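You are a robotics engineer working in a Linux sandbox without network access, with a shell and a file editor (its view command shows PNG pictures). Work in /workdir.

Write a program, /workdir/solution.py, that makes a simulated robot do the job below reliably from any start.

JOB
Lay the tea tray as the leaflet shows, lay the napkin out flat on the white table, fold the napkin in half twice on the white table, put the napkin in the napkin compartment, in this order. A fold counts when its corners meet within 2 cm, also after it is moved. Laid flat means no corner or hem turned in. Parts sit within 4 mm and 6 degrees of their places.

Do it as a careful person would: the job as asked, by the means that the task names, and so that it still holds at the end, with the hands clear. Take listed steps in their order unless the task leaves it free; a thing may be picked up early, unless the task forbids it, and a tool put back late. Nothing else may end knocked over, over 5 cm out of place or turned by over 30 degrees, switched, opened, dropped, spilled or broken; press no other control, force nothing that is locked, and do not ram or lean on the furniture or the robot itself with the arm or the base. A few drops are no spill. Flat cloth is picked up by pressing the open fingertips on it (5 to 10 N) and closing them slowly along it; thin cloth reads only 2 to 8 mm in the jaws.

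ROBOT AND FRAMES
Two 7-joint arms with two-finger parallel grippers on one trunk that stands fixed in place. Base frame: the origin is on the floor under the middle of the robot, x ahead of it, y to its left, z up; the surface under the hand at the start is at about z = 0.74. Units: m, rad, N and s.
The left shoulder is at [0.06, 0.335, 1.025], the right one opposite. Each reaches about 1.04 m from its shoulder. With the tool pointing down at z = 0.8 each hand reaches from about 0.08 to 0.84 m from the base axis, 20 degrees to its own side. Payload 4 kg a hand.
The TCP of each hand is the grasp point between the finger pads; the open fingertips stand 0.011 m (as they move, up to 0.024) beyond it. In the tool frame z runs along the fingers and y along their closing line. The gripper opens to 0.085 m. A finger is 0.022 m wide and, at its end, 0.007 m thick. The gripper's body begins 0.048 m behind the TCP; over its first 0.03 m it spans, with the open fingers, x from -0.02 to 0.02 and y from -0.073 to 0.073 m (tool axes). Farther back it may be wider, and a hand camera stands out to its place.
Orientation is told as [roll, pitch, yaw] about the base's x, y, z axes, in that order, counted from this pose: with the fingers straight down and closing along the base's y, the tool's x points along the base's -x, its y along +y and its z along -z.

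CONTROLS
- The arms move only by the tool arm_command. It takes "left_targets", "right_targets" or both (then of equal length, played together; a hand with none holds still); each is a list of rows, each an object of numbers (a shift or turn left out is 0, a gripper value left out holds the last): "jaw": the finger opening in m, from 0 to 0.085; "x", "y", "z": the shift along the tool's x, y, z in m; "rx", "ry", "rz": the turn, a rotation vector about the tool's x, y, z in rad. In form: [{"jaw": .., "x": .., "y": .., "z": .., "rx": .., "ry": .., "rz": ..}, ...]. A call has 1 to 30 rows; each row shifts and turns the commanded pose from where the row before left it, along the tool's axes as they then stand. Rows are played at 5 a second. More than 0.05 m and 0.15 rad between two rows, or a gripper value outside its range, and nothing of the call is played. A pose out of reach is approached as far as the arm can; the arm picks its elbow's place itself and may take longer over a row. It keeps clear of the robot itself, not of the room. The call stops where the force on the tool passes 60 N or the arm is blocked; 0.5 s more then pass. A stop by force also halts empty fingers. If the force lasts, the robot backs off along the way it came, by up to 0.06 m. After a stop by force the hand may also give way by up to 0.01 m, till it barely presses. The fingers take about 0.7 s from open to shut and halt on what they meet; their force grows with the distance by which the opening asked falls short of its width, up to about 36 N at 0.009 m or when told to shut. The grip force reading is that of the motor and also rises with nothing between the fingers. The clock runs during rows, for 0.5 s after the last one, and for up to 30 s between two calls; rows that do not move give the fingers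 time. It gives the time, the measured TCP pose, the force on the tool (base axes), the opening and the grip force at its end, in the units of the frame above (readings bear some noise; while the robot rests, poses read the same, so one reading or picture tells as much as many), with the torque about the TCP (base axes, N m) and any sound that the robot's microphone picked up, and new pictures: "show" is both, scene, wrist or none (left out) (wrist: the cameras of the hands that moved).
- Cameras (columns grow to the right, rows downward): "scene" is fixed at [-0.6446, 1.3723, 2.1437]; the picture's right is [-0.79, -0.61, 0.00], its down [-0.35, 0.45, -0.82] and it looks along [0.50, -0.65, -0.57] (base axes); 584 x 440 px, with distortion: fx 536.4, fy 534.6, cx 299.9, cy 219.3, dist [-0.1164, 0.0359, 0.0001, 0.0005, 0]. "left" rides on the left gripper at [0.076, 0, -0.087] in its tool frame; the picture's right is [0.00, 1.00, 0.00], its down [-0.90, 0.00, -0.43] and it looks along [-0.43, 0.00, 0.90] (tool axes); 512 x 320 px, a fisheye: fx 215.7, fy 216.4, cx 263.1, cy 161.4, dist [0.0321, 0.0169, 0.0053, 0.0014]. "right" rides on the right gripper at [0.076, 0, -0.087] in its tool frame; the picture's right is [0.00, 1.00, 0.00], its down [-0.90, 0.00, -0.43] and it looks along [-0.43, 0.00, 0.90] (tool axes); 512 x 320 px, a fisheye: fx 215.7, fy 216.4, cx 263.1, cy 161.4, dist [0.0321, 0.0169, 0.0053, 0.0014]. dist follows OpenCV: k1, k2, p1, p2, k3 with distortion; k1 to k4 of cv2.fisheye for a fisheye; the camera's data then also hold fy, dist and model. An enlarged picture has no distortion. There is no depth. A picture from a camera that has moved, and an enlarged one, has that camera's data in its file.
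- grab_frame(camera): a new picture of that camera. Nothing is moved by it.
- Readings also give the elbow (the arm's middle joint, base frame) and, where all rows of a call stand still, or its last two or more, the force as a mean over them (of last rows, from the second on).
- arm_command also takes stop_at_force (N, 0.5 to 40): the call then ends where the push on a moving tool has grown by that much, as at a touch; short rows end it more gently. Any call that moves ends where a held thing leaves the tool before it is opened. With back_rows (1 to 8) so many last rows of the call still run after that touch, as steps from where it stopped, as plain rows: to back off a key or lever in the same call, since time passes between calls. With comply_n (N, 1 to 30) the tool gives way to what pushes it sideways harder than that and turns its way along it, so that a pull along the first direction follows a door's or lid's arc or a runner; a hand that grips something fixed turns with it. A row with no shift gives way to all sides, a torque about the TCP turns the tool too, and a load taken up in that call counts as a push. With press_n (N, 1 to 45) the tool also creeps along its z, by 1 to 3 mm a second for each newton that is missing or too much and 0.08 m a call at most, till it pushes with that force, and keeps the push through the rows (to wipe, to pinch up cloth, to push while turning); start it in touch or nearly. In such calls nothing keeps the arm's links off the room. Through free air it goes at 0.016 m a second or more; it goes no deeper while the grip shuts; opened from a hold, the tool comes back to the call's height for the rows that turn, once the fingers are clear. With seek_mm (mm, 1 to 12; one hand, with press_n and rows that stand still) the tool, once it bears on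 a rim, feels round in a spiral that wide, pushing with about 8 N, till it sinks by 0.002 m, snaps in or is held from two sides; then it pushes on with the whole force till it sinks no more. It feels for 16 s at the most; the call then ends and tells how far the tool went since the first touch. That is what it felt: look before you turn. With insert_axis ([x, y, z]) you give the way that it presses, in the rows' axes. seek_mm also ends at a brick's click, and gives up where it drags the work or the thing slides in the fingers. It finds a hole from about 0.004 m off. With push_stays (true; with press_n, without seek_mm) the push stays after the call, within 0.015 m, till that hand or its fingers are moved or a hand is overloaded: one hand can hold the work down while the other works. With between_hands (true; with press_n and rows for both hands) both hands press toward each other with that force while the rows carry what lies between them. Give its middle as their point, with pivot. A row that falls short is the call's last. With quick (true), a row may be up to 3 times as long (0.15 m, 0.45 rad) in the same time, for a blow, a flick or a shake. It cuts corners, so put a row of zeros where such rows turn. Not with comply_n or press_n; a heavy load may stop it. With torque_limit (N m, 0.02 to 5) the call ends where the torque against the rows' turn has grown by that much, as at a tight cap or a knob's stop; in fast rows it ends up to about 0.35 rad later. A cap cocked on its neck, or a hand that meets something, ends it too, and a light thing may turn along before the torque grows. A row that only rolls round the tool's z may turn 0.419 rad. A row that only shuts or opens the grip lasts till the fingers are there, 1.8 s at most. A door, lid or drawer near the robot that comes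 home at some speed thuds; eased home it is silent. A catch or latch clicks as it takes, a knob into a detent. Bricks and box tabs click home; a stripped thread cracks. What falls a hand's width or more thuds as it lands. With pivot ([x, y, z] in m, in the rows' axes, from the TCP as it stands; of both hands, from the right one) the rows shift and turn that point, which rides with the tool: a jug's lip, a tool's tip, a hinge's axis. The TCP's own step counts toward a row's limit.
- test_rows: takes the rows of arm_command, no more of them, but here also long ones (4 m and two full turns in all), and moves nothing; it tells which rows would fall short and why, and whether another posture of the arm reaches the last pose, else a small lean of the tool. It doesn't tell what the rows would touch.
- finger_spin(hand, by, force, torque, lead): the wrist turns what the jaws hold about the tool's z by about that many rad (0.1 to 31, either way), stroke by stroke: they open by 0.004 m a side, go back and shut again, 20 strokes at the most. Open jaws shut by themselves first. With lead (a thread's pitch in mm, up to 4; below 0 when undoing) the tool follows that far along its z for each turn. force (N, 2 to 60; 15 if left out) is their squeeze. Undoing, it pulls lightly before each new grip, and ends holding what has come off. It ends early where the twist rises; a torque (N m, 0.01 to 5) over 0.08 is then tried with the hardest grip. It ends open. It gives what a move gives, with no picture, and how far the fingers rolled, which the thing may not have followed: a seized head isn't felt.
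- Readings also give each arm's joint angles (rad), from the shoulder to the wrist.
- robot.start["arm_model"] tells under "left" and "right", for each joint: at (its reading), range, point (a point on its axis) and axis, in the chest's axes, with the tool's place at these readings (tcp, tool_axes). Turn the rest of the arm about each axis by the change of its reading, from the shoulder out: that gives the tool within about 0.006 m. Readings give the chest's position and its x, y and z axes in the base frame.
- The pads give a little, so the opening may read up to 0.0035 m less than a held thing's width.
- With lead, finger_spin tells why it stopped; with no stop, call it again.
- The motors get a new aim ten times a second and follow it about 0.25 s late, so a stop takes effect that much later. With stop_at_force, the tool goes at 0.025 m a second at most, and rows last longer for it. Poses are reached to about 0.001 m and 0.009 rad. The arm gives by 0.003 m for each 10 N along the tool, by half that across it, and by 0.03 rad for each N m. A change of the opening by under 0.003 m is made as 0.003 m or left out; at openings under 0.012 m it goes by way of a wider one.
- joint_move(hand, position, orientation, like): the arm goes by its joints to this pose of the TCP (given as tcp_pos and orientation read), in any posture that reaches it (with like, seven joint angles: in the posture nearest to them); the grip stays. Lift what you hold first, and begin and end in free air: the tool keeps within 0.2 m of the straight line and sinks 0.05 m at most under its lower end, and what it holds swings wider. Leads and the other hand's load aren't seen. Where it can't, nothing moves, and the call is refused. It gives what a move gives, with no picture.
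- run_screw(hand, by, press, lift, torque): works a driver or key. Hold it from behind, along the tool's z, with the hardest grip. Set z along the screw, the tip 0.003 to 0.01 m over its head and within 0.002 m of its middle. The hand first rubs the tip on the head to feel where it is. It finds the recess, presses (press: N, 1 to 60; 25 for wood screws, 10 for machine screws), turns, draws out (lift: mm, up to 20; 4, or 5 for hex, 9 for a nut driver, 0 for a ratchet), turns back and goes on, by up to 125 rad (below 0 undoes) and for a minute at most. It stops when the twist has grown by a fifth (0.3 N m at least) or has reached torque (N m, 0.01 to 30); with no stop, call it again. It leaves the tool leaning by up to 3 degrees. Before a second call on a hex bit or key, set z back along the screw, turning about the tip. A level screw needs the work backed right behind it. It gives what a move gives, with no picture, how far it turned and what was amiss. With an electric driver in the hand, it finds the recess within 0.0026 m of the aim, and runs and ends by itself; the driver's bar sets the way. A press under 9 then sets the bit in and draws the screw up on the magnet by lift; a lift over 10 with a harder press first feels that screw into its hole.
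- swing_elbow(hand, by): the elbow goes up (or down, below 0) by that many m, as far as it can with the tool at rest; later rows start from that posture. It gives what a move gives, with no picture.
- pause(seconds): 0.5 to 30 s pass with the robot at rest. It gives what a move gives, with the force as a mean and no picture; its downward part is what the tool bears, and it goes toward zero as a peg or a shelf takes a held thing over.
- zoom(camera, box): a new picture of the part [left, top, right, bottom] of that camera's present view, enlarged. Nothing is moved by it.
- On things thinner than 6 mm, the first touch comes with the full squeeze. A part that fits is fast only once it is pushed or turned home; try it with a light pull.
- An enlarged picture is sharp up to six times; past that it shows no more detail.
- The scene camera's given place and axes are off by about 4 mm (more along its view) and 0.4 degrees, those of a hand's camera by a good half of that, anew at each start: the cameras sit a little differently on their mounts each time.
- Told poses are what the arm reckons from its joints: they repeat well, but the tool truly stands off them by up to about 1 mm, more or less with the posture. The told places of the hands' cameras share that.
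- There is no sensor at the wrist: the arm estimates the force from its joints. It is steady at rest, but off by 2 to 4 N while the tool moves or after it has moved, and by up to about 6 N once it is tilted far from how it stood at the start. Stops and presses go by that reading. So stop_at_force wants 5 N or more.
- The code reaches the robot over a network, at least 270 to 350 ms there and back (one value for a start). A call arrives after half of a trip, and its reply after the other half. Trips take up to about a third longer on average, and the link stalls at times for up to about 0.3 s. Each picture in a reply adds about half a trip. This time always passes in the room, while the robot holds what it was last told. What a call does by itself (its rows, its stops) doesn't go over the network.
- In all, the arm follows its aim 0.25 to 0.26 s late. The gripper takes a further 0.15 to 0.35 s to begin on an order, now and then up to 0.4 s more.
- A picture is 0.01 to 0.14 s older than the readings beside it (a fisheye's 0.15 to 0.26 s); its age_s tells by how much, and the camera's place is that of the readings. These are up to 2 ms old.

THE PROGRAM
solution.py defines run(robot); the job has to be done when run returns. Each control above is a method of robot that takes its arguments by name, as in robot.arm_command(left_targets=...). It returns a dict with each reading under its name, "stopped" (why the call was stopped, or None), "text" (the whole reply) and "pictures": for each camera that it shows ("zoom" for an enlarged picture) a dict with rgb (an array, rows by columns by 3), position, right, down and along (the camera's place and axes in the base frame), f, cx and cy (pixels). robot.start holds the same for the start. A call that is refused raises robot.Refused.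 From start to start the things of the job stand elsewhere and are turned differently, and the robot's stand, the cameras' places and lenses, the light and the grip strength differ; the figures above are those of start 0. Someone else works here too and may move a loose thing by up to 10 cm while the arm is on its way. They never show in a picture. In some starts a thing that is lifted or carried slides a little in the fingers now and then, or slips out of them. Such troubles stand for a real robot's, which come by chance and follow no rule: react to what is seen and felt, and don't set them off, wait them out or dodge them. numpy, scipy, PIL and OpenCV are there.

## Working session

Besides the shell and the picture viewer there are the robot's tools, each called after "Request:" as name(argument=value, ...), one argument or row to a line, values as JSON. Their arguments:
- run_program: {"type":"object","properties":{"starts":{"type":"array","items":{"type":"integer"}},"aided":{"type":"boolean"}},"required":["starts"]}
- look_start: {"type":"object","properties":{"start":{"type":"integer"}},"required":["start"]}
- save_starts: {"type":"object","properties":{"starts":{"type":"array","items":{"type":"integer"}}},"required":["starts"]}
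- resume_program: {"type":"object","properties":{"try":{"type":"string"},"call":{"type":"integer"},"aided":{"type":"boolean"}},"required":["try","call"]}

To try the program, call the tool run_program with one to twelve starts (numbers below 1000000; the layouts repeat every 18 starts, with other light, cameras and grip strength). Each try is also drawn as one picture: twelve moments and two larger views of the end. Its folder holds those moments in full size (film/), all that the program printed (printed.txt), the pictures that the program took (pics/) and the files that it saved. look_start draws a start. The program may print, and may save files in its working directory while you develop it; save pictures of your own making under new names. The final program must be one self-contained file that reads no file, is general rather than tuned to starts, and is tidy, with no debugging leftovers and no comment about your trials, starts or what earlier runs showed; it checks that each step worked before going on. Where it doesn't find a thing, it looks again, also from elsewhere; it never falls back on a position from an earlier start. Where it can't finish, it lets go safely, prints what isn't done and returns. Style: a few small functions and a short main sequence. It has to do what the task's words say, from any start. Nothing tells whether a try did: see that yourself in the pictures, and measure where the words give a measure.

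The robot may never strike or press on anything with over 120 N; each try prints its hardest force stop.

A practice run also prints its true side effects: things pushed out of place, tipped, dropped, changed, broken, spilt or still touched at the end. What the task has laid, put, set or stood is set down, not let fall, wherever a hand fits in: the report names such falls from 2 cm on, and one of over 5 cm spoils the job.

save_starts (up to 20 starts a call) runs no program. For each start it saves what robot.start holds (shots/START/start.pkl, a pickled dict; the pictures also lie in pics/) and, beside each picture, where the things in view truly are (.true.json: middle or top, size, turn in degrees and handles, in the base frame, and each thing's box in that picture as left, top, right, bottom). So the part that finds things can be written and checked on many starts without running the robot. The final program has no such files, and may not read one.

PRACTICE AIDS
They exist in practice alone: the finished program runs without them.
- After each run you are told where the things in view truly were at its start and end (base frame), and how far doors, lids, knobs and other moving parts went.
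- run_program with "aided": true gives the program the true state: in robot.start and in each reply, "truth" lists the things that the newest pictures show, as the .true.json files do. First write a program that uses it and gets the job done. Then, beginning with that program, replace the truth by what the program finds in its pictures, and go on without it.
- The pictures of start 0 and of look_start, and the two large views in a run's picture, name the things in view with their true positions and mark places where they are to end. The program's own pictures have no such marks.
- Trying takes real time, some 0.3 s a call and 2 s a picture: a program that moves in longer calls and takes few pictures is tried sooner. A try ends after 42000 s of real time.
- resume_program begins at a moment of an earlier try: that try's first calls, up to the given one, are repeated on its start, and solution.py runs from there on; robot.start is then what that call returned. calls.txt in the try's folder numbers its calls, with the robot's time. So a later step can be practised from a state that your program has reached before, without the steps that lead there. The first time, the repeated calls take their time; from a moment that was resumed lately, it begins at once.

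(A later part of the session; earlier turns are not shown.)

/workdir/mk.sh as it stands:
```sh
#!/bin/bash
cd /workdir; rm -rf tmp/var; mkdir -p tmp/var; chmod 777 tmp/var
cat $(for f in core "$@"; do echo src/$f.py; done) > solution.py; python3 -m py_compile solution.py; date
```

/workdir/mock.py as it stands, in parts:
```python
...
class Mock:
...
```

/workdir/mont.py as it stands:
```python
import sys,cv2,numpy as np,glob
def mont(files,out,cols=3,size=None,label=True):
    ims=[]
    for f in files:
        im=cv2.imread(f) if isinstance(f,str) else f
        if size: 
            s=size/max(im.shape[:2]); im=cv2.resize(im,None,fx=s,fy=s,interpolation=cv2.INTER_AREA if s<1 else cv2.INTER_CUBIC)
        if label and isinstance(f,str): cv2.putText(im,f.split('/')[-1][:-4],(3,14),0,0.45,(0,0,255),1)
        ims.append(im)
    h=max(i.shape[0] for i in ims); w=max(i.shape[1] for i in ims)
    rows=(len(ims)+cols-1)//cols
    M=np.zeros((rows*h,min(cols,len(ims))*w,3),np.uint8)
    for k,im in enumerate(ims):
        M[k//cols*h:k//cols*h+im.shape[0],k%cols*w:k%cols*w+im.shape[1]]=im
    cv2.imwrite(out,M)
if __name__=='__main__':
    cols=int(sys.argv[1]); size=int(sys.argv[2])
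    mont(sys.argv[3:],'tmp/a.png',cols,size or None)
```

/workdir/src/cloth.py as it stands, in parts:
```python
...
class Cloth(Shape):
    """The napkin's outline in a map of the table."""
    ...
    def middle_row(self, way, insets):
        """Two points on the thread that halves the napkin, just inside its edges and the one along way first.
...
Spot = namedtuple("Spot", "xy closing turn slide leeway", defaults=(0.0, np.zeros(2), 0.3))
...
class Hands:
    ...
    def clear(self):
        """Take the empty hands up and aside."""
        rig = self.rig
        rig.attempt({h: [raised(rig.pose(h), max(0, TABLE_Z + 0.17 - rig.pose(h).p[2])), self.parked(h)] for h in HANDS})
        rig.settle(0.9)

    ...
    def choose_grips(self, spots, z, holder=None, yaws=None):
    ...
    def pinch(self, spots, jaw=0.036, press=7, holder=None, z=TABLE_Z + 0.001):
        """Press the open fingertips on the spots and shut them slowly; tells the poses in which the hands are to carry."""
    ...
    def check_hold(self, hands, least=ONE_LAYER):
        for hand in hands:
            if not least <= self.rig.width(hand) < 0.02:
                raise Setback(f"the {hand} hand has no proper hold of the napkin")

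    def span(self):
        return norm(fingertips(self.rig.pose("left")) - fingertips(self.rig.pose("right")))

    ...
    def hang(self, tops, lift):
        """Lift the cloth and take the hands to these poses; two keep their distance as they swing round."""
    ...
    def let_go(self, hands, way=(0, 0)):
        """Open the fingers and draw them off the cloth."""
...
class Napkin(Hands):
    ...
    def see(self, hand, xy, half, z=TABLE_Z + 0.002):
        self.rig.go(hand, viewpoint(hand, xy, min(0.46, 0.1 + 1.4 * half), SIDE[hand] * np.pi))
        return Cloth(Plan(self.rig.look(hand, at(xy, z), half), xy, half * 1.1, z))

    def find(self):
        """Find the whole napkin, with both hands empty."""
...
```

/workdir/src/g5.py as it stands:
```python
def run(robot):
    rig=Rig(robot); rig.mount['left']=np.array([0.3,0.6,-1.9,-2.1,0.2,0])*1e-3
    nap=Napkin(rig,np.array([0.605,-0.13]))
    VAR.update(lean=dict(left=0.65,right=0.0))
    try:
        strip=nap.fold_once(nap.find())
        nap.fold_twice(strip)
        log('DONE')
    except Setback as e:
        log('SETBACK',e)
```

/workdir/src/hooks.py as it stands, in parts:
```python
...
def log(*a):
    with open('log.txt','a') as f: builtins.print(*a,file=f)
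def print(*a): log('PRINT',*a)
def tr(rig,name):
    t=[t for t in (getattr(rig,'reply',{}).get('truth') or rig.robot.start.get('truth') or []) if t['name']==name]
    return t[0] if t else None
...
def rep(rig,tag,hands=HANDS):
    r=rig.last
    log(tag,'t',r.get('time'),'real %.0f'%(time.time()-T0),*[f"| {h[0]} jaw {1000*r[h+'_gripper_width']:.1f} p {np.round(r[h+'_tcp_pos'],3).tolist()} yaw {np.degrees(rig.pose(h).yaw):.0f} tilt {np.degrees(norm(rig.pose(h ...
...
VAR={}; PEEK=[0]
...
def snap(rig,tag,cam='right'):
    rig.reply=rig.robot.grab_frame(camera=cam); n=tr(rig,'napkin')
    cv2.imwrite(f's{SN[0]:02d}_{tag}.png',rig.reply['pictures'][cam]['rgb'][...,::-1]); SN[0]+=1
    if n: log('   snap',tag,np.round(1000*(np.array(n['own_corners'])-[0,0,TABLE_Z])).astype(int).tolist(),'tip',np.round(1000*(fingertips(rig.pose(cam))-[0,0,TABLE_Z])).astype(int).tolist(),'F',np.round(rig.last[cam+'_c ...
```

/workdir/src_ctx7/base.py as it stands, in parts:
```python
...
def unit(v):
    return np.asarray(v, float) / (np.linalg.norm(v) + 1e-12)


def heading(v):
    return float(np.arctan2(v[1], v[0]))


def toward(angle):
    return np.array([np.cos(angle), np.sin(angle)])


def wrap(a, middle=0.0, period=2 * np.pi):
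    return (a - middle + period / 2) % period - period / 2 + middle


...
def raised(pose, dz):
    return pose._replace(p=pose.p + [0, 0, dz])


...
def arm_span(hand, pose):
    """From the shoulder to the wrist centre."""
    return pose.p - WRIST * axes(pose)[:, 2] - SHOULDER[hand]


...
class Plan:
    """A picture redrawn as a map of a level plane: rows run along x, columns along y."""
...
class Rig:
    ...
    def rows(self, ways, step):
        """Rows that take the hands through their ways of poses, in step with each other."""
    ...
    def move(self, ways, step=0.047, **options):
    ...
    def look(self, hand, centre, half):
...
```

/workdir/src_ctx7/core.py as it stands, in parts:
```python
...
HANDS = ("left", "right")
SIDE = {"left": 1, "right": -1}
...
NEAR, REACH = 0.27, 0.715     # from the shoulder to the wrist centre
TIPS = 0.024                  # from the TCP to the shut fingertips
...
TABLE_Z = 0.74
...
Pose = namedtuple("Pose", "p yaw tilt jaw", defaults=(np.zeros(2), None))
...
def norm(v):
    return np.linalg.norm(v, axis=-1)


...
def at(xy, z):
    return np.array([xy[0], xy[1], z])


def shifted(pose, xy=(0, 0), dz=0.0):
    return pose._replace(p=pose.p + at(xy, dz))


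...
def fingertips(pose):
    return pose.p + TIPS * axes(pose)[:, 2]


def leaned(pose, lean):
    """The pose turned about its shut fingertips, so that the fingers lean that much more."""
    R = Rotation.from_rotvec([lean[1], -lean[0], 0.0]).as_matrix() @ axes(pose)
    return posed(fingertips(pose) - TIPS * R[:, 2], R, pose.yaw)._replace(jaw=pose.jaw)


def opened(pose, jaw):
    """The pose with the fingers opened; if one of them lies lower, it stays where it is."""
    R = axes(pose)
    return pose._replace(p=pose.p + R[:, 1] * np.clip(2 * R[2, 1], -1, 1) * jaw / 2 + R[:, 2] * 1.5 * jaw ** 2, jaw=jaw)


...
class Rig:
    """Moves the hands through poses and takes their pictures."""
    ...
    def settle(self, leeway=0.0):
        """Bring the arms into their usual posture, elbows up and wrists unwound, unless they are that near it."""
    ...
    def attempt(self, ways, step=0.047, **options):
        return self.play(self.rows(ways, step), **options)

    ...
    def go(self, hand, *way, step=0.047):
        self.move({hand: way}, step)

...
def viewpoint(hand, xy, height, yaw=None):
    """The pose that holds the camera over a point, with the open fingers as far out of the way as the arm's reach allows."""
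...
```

View /workdir/tmp/a.png

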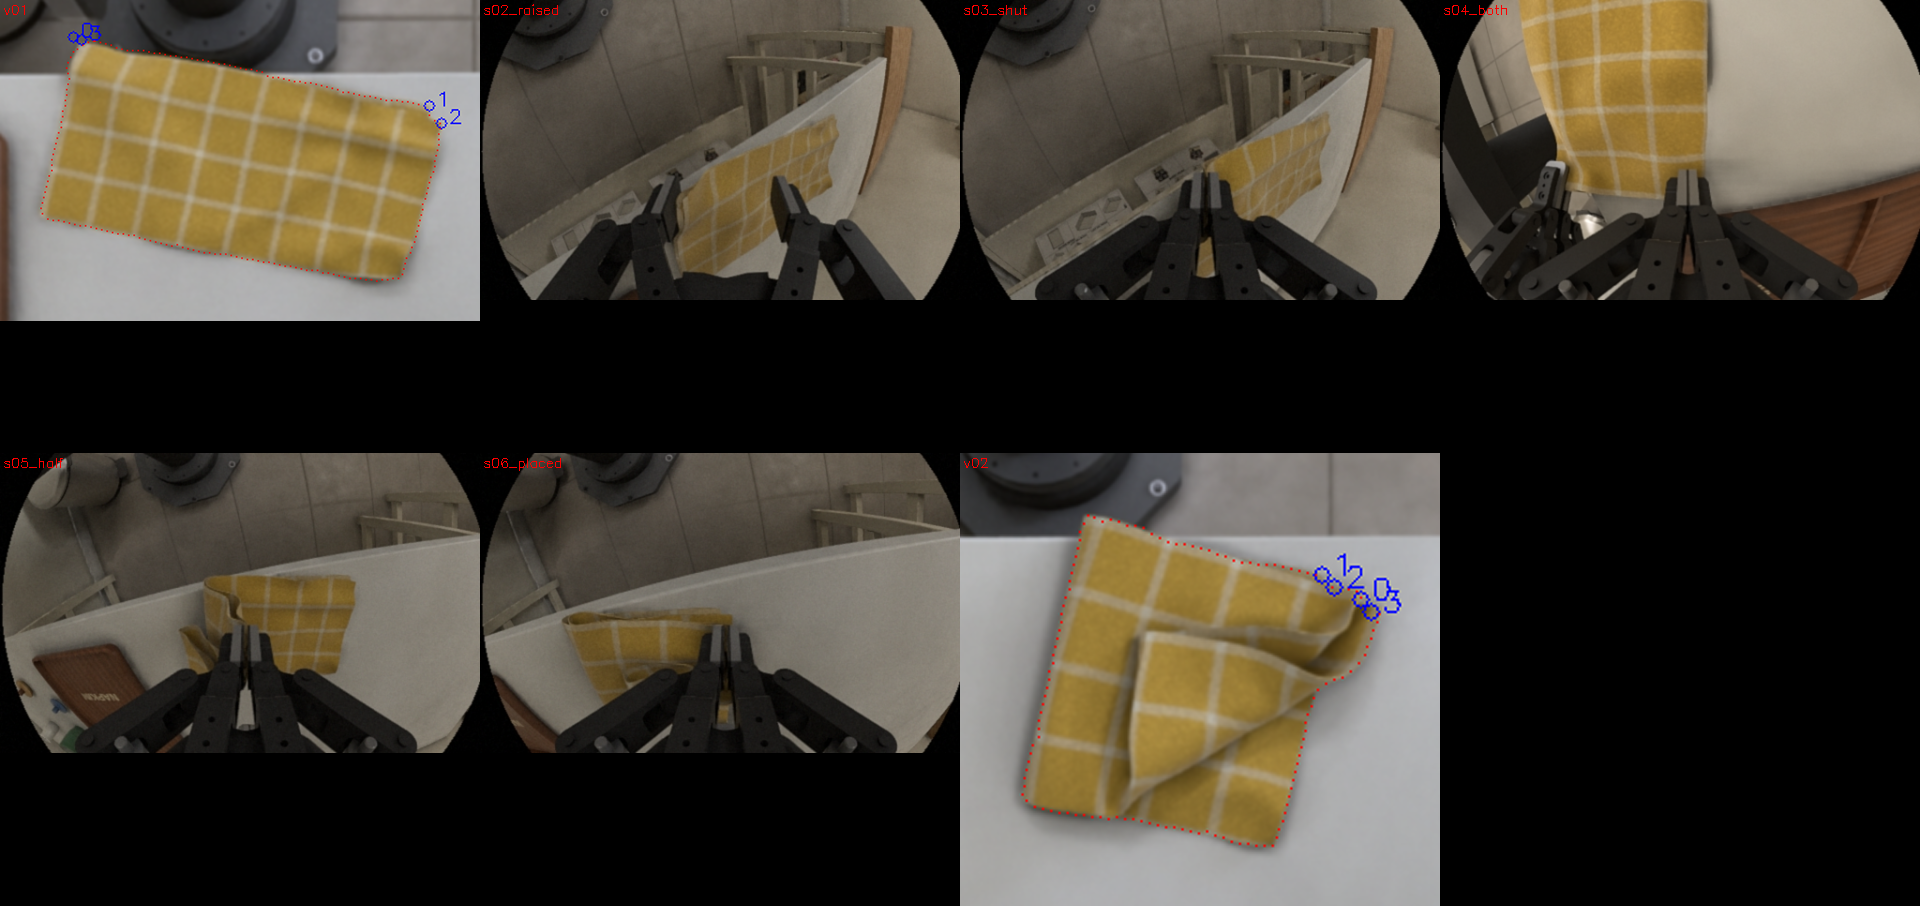

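```bash
cd /workdir; cat > src/fold.py <<'E'


SKEW = 0.2
ALONG, ACROSS = toward(np.pi / 2 - SKEW), toward(-SKEW)
OVERHANG = 0.024


def face_grip(hand, xy, z, way, lean):
    """The pose whose shut fingertips are at a point, the fingers leaning along way, one above the other."""
    yaw = heading(way) - np.pi / 2
    return leaned(Pose(at(xy, z + TIPS), wrap(yaw, 0.0 if hand == "right" else np.pi / 2 + 0.5, 2 * np.pi)), lean * way)


class Napkin(Napkin):
    def fold_once(self, cloth):
        rig = self.rig
        ends = cloth.middle_row(Y, (0.016, 0.016))
        closing = heading(ends[0] - ends[1]) - np.pi / 2
        carry = self.pinch({h: Spot(xy, closing, -closing - SKEW, leeway=0) for h, xy in zip(HANDS, ends)}, jaw=0.042)
        self.check_hold(HANDS)
        corner = np.array([self.edge - OVERHANG, max(self.tray[1] + 0.17, -0.135 + np.sqrt(max(0, 0.28 ** 2 - (self.edge - 0.11) ** 2)))])
        right = corner + 0.113 * ACROSS + 0.016 * ALONG
        places = {"right": right, "left": right + (self.span() - 0.002) * ALONG}
        descent = [(0.17, 0.14, 0), (0.17, 0.075, 0.3), (0.1, 0.04, 0.7), (0.03, 0.02, 1), (0.012, 0.013, 1), (0, 0.008, 1)]
        paths = {h: [leaned(carry[h]._replace(p=at(places[h] - back * ACROSS, TABLE_Z + TIPS + up)), -s * VAR["lean"][h] * ACROSS) for back, up, s in descent] for h in HANDS}
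        self.hang({h: p[0] for h, p in paths.items()}, 0.05)
        rig.move({h: p[1:] for h, p in paths.items()}, step=0.03)
        rep(rig, "  laid"); snap(rig, "laid1")
        ways = {}
        for hand in HANDS:
            pose = rig.pose(hand)
            wide = opened(pose, 0.03)
            ways[hand] = [wide, shifted(wide, 0.002 * ACROSS), raised(wide, 0.07)]
        rig.move(ways)
        return self.find()

    def corner_near(self, hand, xy, out, z=TABLE_Z + 0.002):
        cloth = Cloth(Plan(self.rig.look(hand, at(xy, z), 0.06), xy, 0.06, z))
        turn = np.array([[1, -1], [1, 1]]) / np.sqrt(2)
        sides = np.array([turn @ out, turn.T @ out])
        near = cloth.outline[norm(cloth.outline - xy) < 0.045]
        tip = near[np.argmax(near @ out)]
        square = (near[norm(near - tip) < 0.025] @ sides.T).max(0) @ sides
        log("  corner", hand, tip.round(4), square.round(4))
        return (tip + square) / 2

    def take_by_faces(self, hand, corner, way, out, lean=0.7):
        """Bring one finger up under a corner that hangs over the table's edge, and shut the other on it."""
        rig = self.rig

        def grip(xy, depth):
            return face_grip(hand, np.array([self.edge - 0.015, (xy + depth * way)[1]]), TABLE_Z + 0.002, way, lean)

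        rig.go(hand, shifted(opened(grip(corner, 0.013), 0.06), -0.03 * X - 0.02 * way, 0.09))
        corner = self.corner_near(hand, corner, out)
        under, shut = raised(opened(grip(corner, 0.013), 0.06), -0.028), grip(corner, 0.019)
        rig.go(hand, shifted(under, -0.03 * X), step=0.03)
        rig.go(hand, under, raised(under, 0.012), opened(shut, 0.06), *[opened(shut, jaw) for jaw in (0.048, 0.036, 0.024, 0.016, 0.008, 0.0, 0.0, 0.0)], step=0.012)
        rep(rig, "  faces", [hand]); snap(rig, "shut", hand)
        return corner, shut

    def fold_twice(self, strip):
        rig = self.rig
        corners = strip.corners()
        k, k2, q, p = (corners[np.argmax(corners @ w)] for w in (-ACROSS - ALONG, -ACROSS + ALONG, ACROSS - ALONG, ACROSS + ALONG))
        log("  K", k.round(4), k2.round(4), q.round(4), p.round(4), "edge", self.edge)
        along = unit(k2 - k)
        across = np.array([along[1], -along[0]])
        rim = strip.outline[abs((strip.outline - q) @ along - 0.016) < 0.008]
        spot = rim[np.argmax(rim @ across)] - 0.003 * across
        spot += along * (0.016 - (spot - q) @ along)

        def crease(xy, up, lean, turn=0.0):
            return leaned(Pose(at(xy, TABLE_Z + up + TIPS), heading(across) + 1.5 * np.pi - turn), -lean * across)

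        wide = shifted(crease(spot, 0.0045, 0), 0.003 * across)._replace(jaw=0.028)
        rig.go("left", raised(wide, 0.08), raised(wide, 0.02), wide)
        snap(rig, "over", "left")
        rig.go("left", *[crease(spot, 0.0045, 0)._replace(jaw=j) for j in (0.021, 0.014, 0.007, 0, 0, 0)])
        rep(rig, "  crease", ["left"]); snap(rig, "crease", "left")
        self.check_hold(["left"])
        spot = spot + max(0.006, self.edge - OVERHANG - k[0]) * across
        rig.go("left", crease(spot, 0.009, 0.6), step=0.01)
        snap(rig, "leaned", "left")
        k, grip = self.take_by_faces("right", k, along, unit(-along - across))
        starts = {"right": fingertips(grip)[:2], "left": spot}

        def ways(target, steps):
            ends = {h: target + across * ((starts[h] - k) @ across) - depth * along for h, depth in (("right", 0.026), ("left", 0.016))}
            xy = {h: [starts[h] + s * (ends[h] - starts[h]) for s, _, _ in steps] for h in HANDS}
            return {"right": [face_grip("right", c, TABLE_Z + up, along, 0.7 * max(0, 1 - 2 * s)) for c, (s, up, _) in zip(xy["right"], steps)],
                    "left": [crease(c - 0.008 * np.sin(np.pi * s) * across, up + 0.004, 0.6, np.pi * turn) for c, (s, up, turn) in zip(xy["left"], steps)]}

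        rig.move(ways(k2, ((0.03, 0.02, 0), (0.12, 0.045, 0.1), (0.32, 0.07, 0.35), (0.52, 0.08, 0.6))), step=0.02)
        snap(rig, "half", "right")
        k2 = self.corner_near("right", k2, unit(along - across))
        rig.move(ways(k2, ((0.77, 0.06, 0.85), (0.93, 0.028, 1), (1, 0.011, 1))), step=0.015)
        rep(rig, "  placed"); snap(rig, "placed", "left")
        self.let_go(HANDS)
        self.clear()
        return self.see("left", (k2 + p) / 2 - 0.068 * along, 0.13)
E
sed -i 's/VAR.update(lean=0.75)/VAR.update(lean=dict(left=0.65,right=0.0))/' src/g5.py; ./mk.sh tray cloth fold hooks g5
```

```text
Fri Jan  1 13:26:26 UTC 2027
```

Request:
resume_program(
  try="039_start3",
  call=74,
  aided=true,
)

```text
start 3: the program ran to its end; ended at 257 s after 17 calls; force stops 0; side effects: tt napkin is still touched; picture: runs/057_start3/film.png
truly, at the start (base frame, m): coaster middle [0.467, -0.528, 0.748], turned -74.0 degrees; teacup middle [0.689, -0.342, 0.773], turned -92.0 degrees; teacup cover middle [0.527, -0.423, 0.753], turned 123.0 degrees; sugar pot middle [0.817, -0.382, 0.761], turned -69.0 degrees; sugar pot lid middle [0.581, -0.314, 0.753], turned 122.0 degrees; creamer middle [0.686, -0.474, 0.766], turned -137.0 degrees; napkin middle [0.533, 0.193, 0.757], its own corners [[0.596, 0.203, 0.741], [0.561, 0.266, 0.755], [0.448, 0.284, 0.744], [0.58, 0.165, 0.741]], 22% lying open; white table top [0.745, 0.07, 0.74], turned 90.0 degrees; napkin compartment top [0.545, -0.13, 0.746], turned -90.0 degrees; tea tray middle [0.605, -0.13, 0.749], turned -90.0 degrees
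truly, at the end (base frame, m): coaster middle [0.467, -0.528, 0.748], turned -74.0 degrees; teacup middle [0.689, -0.342, 0.773], turned -92.0 degrees; teacup cover middle [0.527, -0.423, 0.753], turned 123.0 degrees; sugar pot middle [0.817, -0.382, 0.761], turned -69.0 degrees; sugar pot lid middle [0.581, -0.314, 0.753], turned 122.0 degrees; creamer middle [0.686, -0.474, 0.766], turned -137.0 degrees; napkin middle [0.451, 0.161, 0.741], its own corners [[0.376, 0.033, 0.717], [0.412, 0.301, 0.741], [0.418, 0.31, 0.741], [0.373, 0.043, 0.717]], 51% lying open; white table top [0.745, 0.07, 0.74], turned 90.0 degrees; napkin compartment top [0.545, -0.13, 0.746], turned -90.0 degrees; tea tray middle [0.605, -0.13, 0.749], turned -90.0 degrees; leaflet middle [0.894, -0.096, 0.873], turned -88.0 degrees
```

```bash
cd /workdir; d=$(ls -d runs/* | tail -1); echo $d; cat $d/log.txt | cut -c1-230; grep -A12 Traceback $d/printed.txt; python3 mont.py 4 480 $d/v01.png $d/s0[1-9]*.png $(ls $d/v*.png | tail -1)
```

```text
runs/057_start3
VIEW 0 t 217.8 area 0.98 sides [277, 271, 269, 266] misfit [5, 4]  open 0.97 hems [275, 268, 263, 274] z [4, 10, 1, 1] top 11
DO fold_once real 16
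  pinched t 231.7 real 65 | l jaw 2.0 p [0.576, 0.302, 0.791] yaw 90 tilt 0 F [1, 1, 1] | r jaw 2.0 p [0.576, 0.062, 0.791] yaw -90 tilt 0 F [1, -1, 0]
  laid t 237.7 real 104 | l jaw 2.0 p [0.548, 0.263, 0.767] yaw 79 tilt 37 F [0, 1, 0] | r jaw 2.0 p [0.485, 0.034, 0.772] yaw -102 tilt 0 F [-1, -1, 0]
   snap laid1 [[375, 32, -22], [414, 302, 1], [420, 311, 2], [373, 43, -22]] tip [485, 34, 8] F [-1, -1, 0]
VIEW 1 t 248.1 area 0.50 sides [282, 129, 273, 141] misfit [17, 13] over 3 144 PAIRS [[-6, -9, 0], [2, -10, 0]] top 11
DO fold_twice real 132
  K [0.3701 0.0345] [0.4093 0.3136] [0.4979 0.0149] [0.5469 0.2832] edge 0.395
   snap over [[376, 33, -23], [412, 301, 1], [418, 310, 1], [373, 43, -23]] tip [501, 30, 4] F [-1, 2, 0]
  crease t 256.5 real 157 | l jaw 0.0 p [0.499, 0.031, 0.769] yaw 262 tilt 0 F [0, 2, -1]
   snap crease [[376, 33, -23], [412, 301, 1], [418, 310, 1], [373, 43, -23]] tip [499, 31, 5] F [0, 2, -1]
SETBACK the left hand has no proper hold of the napkin
```

View /workdir/tmp/a.png

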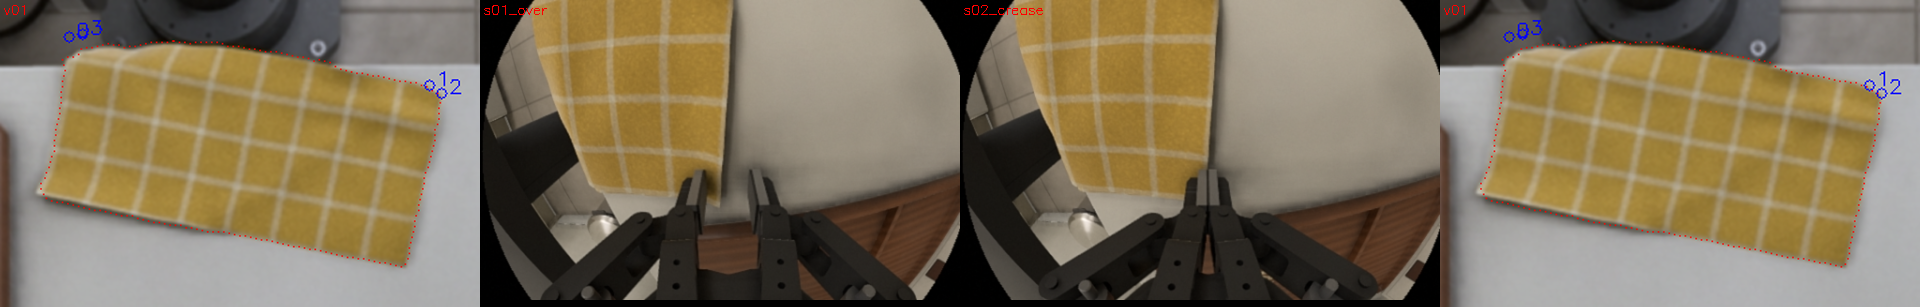

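```bash
cd /workdir; cat > src/fold.py <<'E'


SKEW = 0.2
ALONG, ACROSS = toward(np.pi / 2 - SKEW), toward(-SKEW)
OVERHANG = 0.022
FLIP = ((0.03, 0.02, 0, 0.6), (0.12, 0.045, 0.1, 0.3), (0.32, 0.07, 0.35, -0.1), (0.52, 0.08, 0.6, -0.4), (0.77, 0.06, 0.85, -0.55), (0.93, 0.028, 1, -0.55), (1, 0.011, 1, -0.55))


def face_grip(xy, up, way, lean):
    """The left hand's pose with its shut fingertips over a point, closing along way and leaning that way."""
    return leaned(Pose(at(xy, TABLE_Z + up + TIPS), heading(way) + np.pi / 2), lean * way)


def crease_grip(xy, up, turn, lean=0.65):
    """The right hand's pose on the first crease, leaning outward as far as it reaches and, past that, along the crease."""
    for tilt in [-a * ACROSS for a in np.arange(lean, 0.25, -0.03)] + [-0.25 * ACROSS + b * ALONG for b in np.arange(0, 1, 0.03)]:
        pose = leaned(Pose(at(xy, TABLE_Z + up + TIPS), -SKEW - np.pi * (0.5 + turn)), tilt)
        if norm(arm_span("right", pose)) < REACH:
            break
    return pose


class Napkin(Napkin):
    def corner_place(self):
        return np.array([self.edge - OVERHANG, self.tray[1] + VAR.get("ky", 0.17)])

    def fold_once(self, cloth):
        rig = self.rig
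        ends = cloth.middle_row(Y, (0.016, 0.016))
        closing = heading(ends[0] - ends[1]) - np.pi / 2
        carry = self.pinch({h: Spot(xy, closing, -closing - SKEW, leeway=0) for h, xy in zip(HANDS, ends)}, jaw=0.042)
        self.check_hold(HANDS)
        right = self.corner_place() + 0.122 * ACROSS + 0.016 * ALONG
        left = right + (self.span() - 0.002) * ALONG
        descent = [(0.175, 0.14, 0), (0.175, 0.075, 0.2), (0.1, 0.04, 0.45), (0.03, 0.02, 0.65), (0.012, 0.013, 0.65), (0, 0.008, 0.65)]
        paths = {"left": [leaned(carry["left"]._replace(p=at(left - back * ACROSS, TABLE_Z + TIPS + up)), -lean * ACROSS) for back, up, lean in descent],
                 "right": [crease_grip(right - back * ACROSS, up, 0, lean) for back, up, lean in descent]}
        self.hang({h: p[0] for h, p in paths.items()}, 0.05)
        rig.move({h: p[1:] for h, p in paths.items()}, step=0.03)
        rep(rig, "  laid"); snap(rig, "laid1")
        wide = opened(rig.pose("left"), 0.03)
        rig.go("left", wide, shifted(wide, 0.012 * ACROSS, 0.012), shifted(wide, 0.01 * ACROSS, 0.07))
        return self.see("left", right - 0.05 * ACROSS + 0.14 * ALONG, 0.18)

    def corner_near(self, hand, xy, out, z=TABLE_Z + 0.002):
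        cloth = Cloth(Plan(self.rig.look(hand, at(xy, z), 0.06), xy, 0.06, z))
        turn = np.array([[1, -1], [1, 1]]) / np.sqrt(2)
        sides = np.array([turn @ out, turn.T @ out])
        near = cloth.outline[norm(cloth.outline - xy) < 0.045]
        tip = near[np.argmax(near @ out)]
        square = (near[norm(near - tip) < 0.025] @ sides.T).max(0) @ sides
        log("  corner", hand, tip.round(4), square.round(4))
        return (tip + square) / 2

    def take_by_faces(self, corner, way, out, lean=0.7):
        """Bring one finger up under a corner that hangs over the table's edge, and shut the other on it."""
        rig = self.rig

        def grip(xy, depth):
            return face_grip(np.array([self.edge - 0.015, (xy + depth * way)[1]]), 0.002, way, lean)

        over = shifted(opened(grip(corner, 0.013), 0.06), -0.025 * X - 0.02 * way, 0.07)
        rig.go("left", leaned(shifted(over, 0.08 * way, 0.1), -lean * way), over)
        corner = self.corner_near("left", corner, out)
        under, shut = raised(opened(grip(corner, 0.013), 0.06), -0.028), grip(corner, 0.019)
        rig.go("left", shifted(under, -0.025 * X), step=0.03)
        rig.go("left", under, raised(under, 0.012), opened(shut, 0.06), *[opened(shut, jaw) for jaw in (0.048, 0.036, 0.024, 0.016, 0.008, 0.0, 0.0, 0.0)], step=0.012)
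        rep(rig, "  faces"); snap(rig, "shut", "left")
        return corner

    def fold_twice(self, strip):
        rig = self.rig
        k2 = strip.outline[np.argmax(strip.outline @ (ALONG - ACROSS))]
        k = self.take_by_faces(self.corner_place(), ALONG, unit(-ALONG - ACROSS))
        starts = {h: fingertips(rig.pose(h))[:2] for h in HANDS}

        def ways(target, steps):
            ends = {h: target + ACROSS * ((starts[h] - k) @ ACROSS) - depth * ALONG for h, depth in (("left", 0.023), ("right", 0.016))}
            xy = {h: [starts[h] + s * (ends[h] - starts[h]) for s, *_ in steps] for h in HANDS}
            return {"left": [face_grip(c, up, ALONG, lean) for c, (s, up, _, lean) in zip(xy["left"], steps)],
                    "right": [crease_grip(c - 0.008 * np.sin(np.pi * s) * ACROSS, up + 0.004, turn) for c, (s, up, turn, _) in zip(xy["right"], steps)]}

        rig.move(ways(k2, FLIP[:4]), step=0.02)
        snap(rig, "half", "left")
        k2 = self.corner_near("left", k2, unit(ALONG - ACROSS))
        rig.move(ways(k2, FLIP[4:]), step=0.015)
        rep(rig, "  placed"); snap(rig, "placed", "left")
        self.let_go(HANDS)
        self.clear()
        return self.see("left", k2 + 0.068 * (ACROSS - ALONG), 0.13)
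E
cat > src/k1.py <<'E'
def run(robot):
    global TABLE_Z
    rig=Rig(robot)
    tray=np.array(tr(rig,'white table')['top'][:2])-[0.14,0.2]; log(tray)
    rig.settle()
    TABLE_Z+=0.04
    globals()['snap']=lambda *a:None; globals()['rep']=lambda *a:None
    nap=Napkin(rig,tray)
    nap.check_hold=lambda *a:None; nap.corner_near=lambda h,xy,out:xy
    class Fake:
        def middle_row(s,*a): return [nap.middle+0.121*Y,nap.middle-0.121*Y]
    def pinch(spots,**k):
        grips=nap.choose_grips(spots,TABLE_Z+0.03); rig.move({h:[raised(g,0.1),g._replace(jaw=0)] for h,g in grips.items()})
        return {h: Pose(rig.pose(h).p, wrap(spots[h].closing + np.pi / 2, grips[h].yaw, np.pi) + spots[h].turn) for h in grips}
    nap.pinch=pinch
    def see(hand,xy,half,z=0):
        rig.go(hand, viewpoint(hand, xy, min(0.46, 0.1 + 1.4 * half), SIDE[hand] * np.pi)); f=Fake(); f.outline=np.array([nap.corner_place()+0.274*ALONG]); return f
    nap.see=see
    for ky in (0.17,0.23):
        VAR['ky']=ky; log('KY',ky)
        try:
            nap.clear()
            nap.fold_twice(nap.fold_once(Fake()))
            log('OK')
        except Setback as e:
            log('SETBACK',e)
            rig.attempt({h:[raised(rig.pose(h),0.1)] for h in HANDS})
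E
python3 - <<'E'
import sys,os
os.makedirs('/workdir/tmp/mock',exist_ok=True); sys.path.insert(0,'/workdir'); os.chdir('/workdir/tmp/mock')
import mock,numpy as np
src=''.join(open(f'/workdir/src/{n}.py').read() for n in ('core','tray','cloth','fold','hooks','k1'))
for st in (0,1,2,3,7,8,11,14,10,6):
    G={}; exec(src,G); G['log']=lambda *a: a[0] in('OK','SETBACK','KY') and print(*a,end=' ')
    gap=[1]; Rig=G['Rig']; old=Rig.play
    def play(s,rows,**k):
        P={h:(s.pose(h).p,G['axes'](s.pose(h))) for h in G['HANDS']}
        for i in range(max(map(len,rows.values()))):
            for h in rows:
                w=rows[h][i]; p,R=P[h]; P[h]=(p+R@[w.get(a,0) for a in 'xyz'],R@G['Rotation'].from_rotvec([w.get('r'+a,0) for a in 'xyz']).as_matrix())
            g=G['hand_gap'](*[G['posed'](*P[h],0) for h in G['HANDS']])
            if g<0.005 and g<gap[0]-0.004: print('gap %.3f'%g,P['left'][0].round(2),end=' ')
            gap[0]=min(gap[0],g)
        return old(s,rows,**k)
    Rig.play=play
    print('\nstart',st,end=' '); G['run'](mock.Mock(st)); print('min gap %.3f'%gap[0],end='')
E
```

```text
start 0 Traceback (most recent call last):
  File "<stdin>", line 18, in <module>
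  File "<string>", line 1339, in run
  File "<stdin>", line 6, in <lambda>
ValueError: The truth value of an array with more than one element is ambiguous. Use a.any() or a.all()
```

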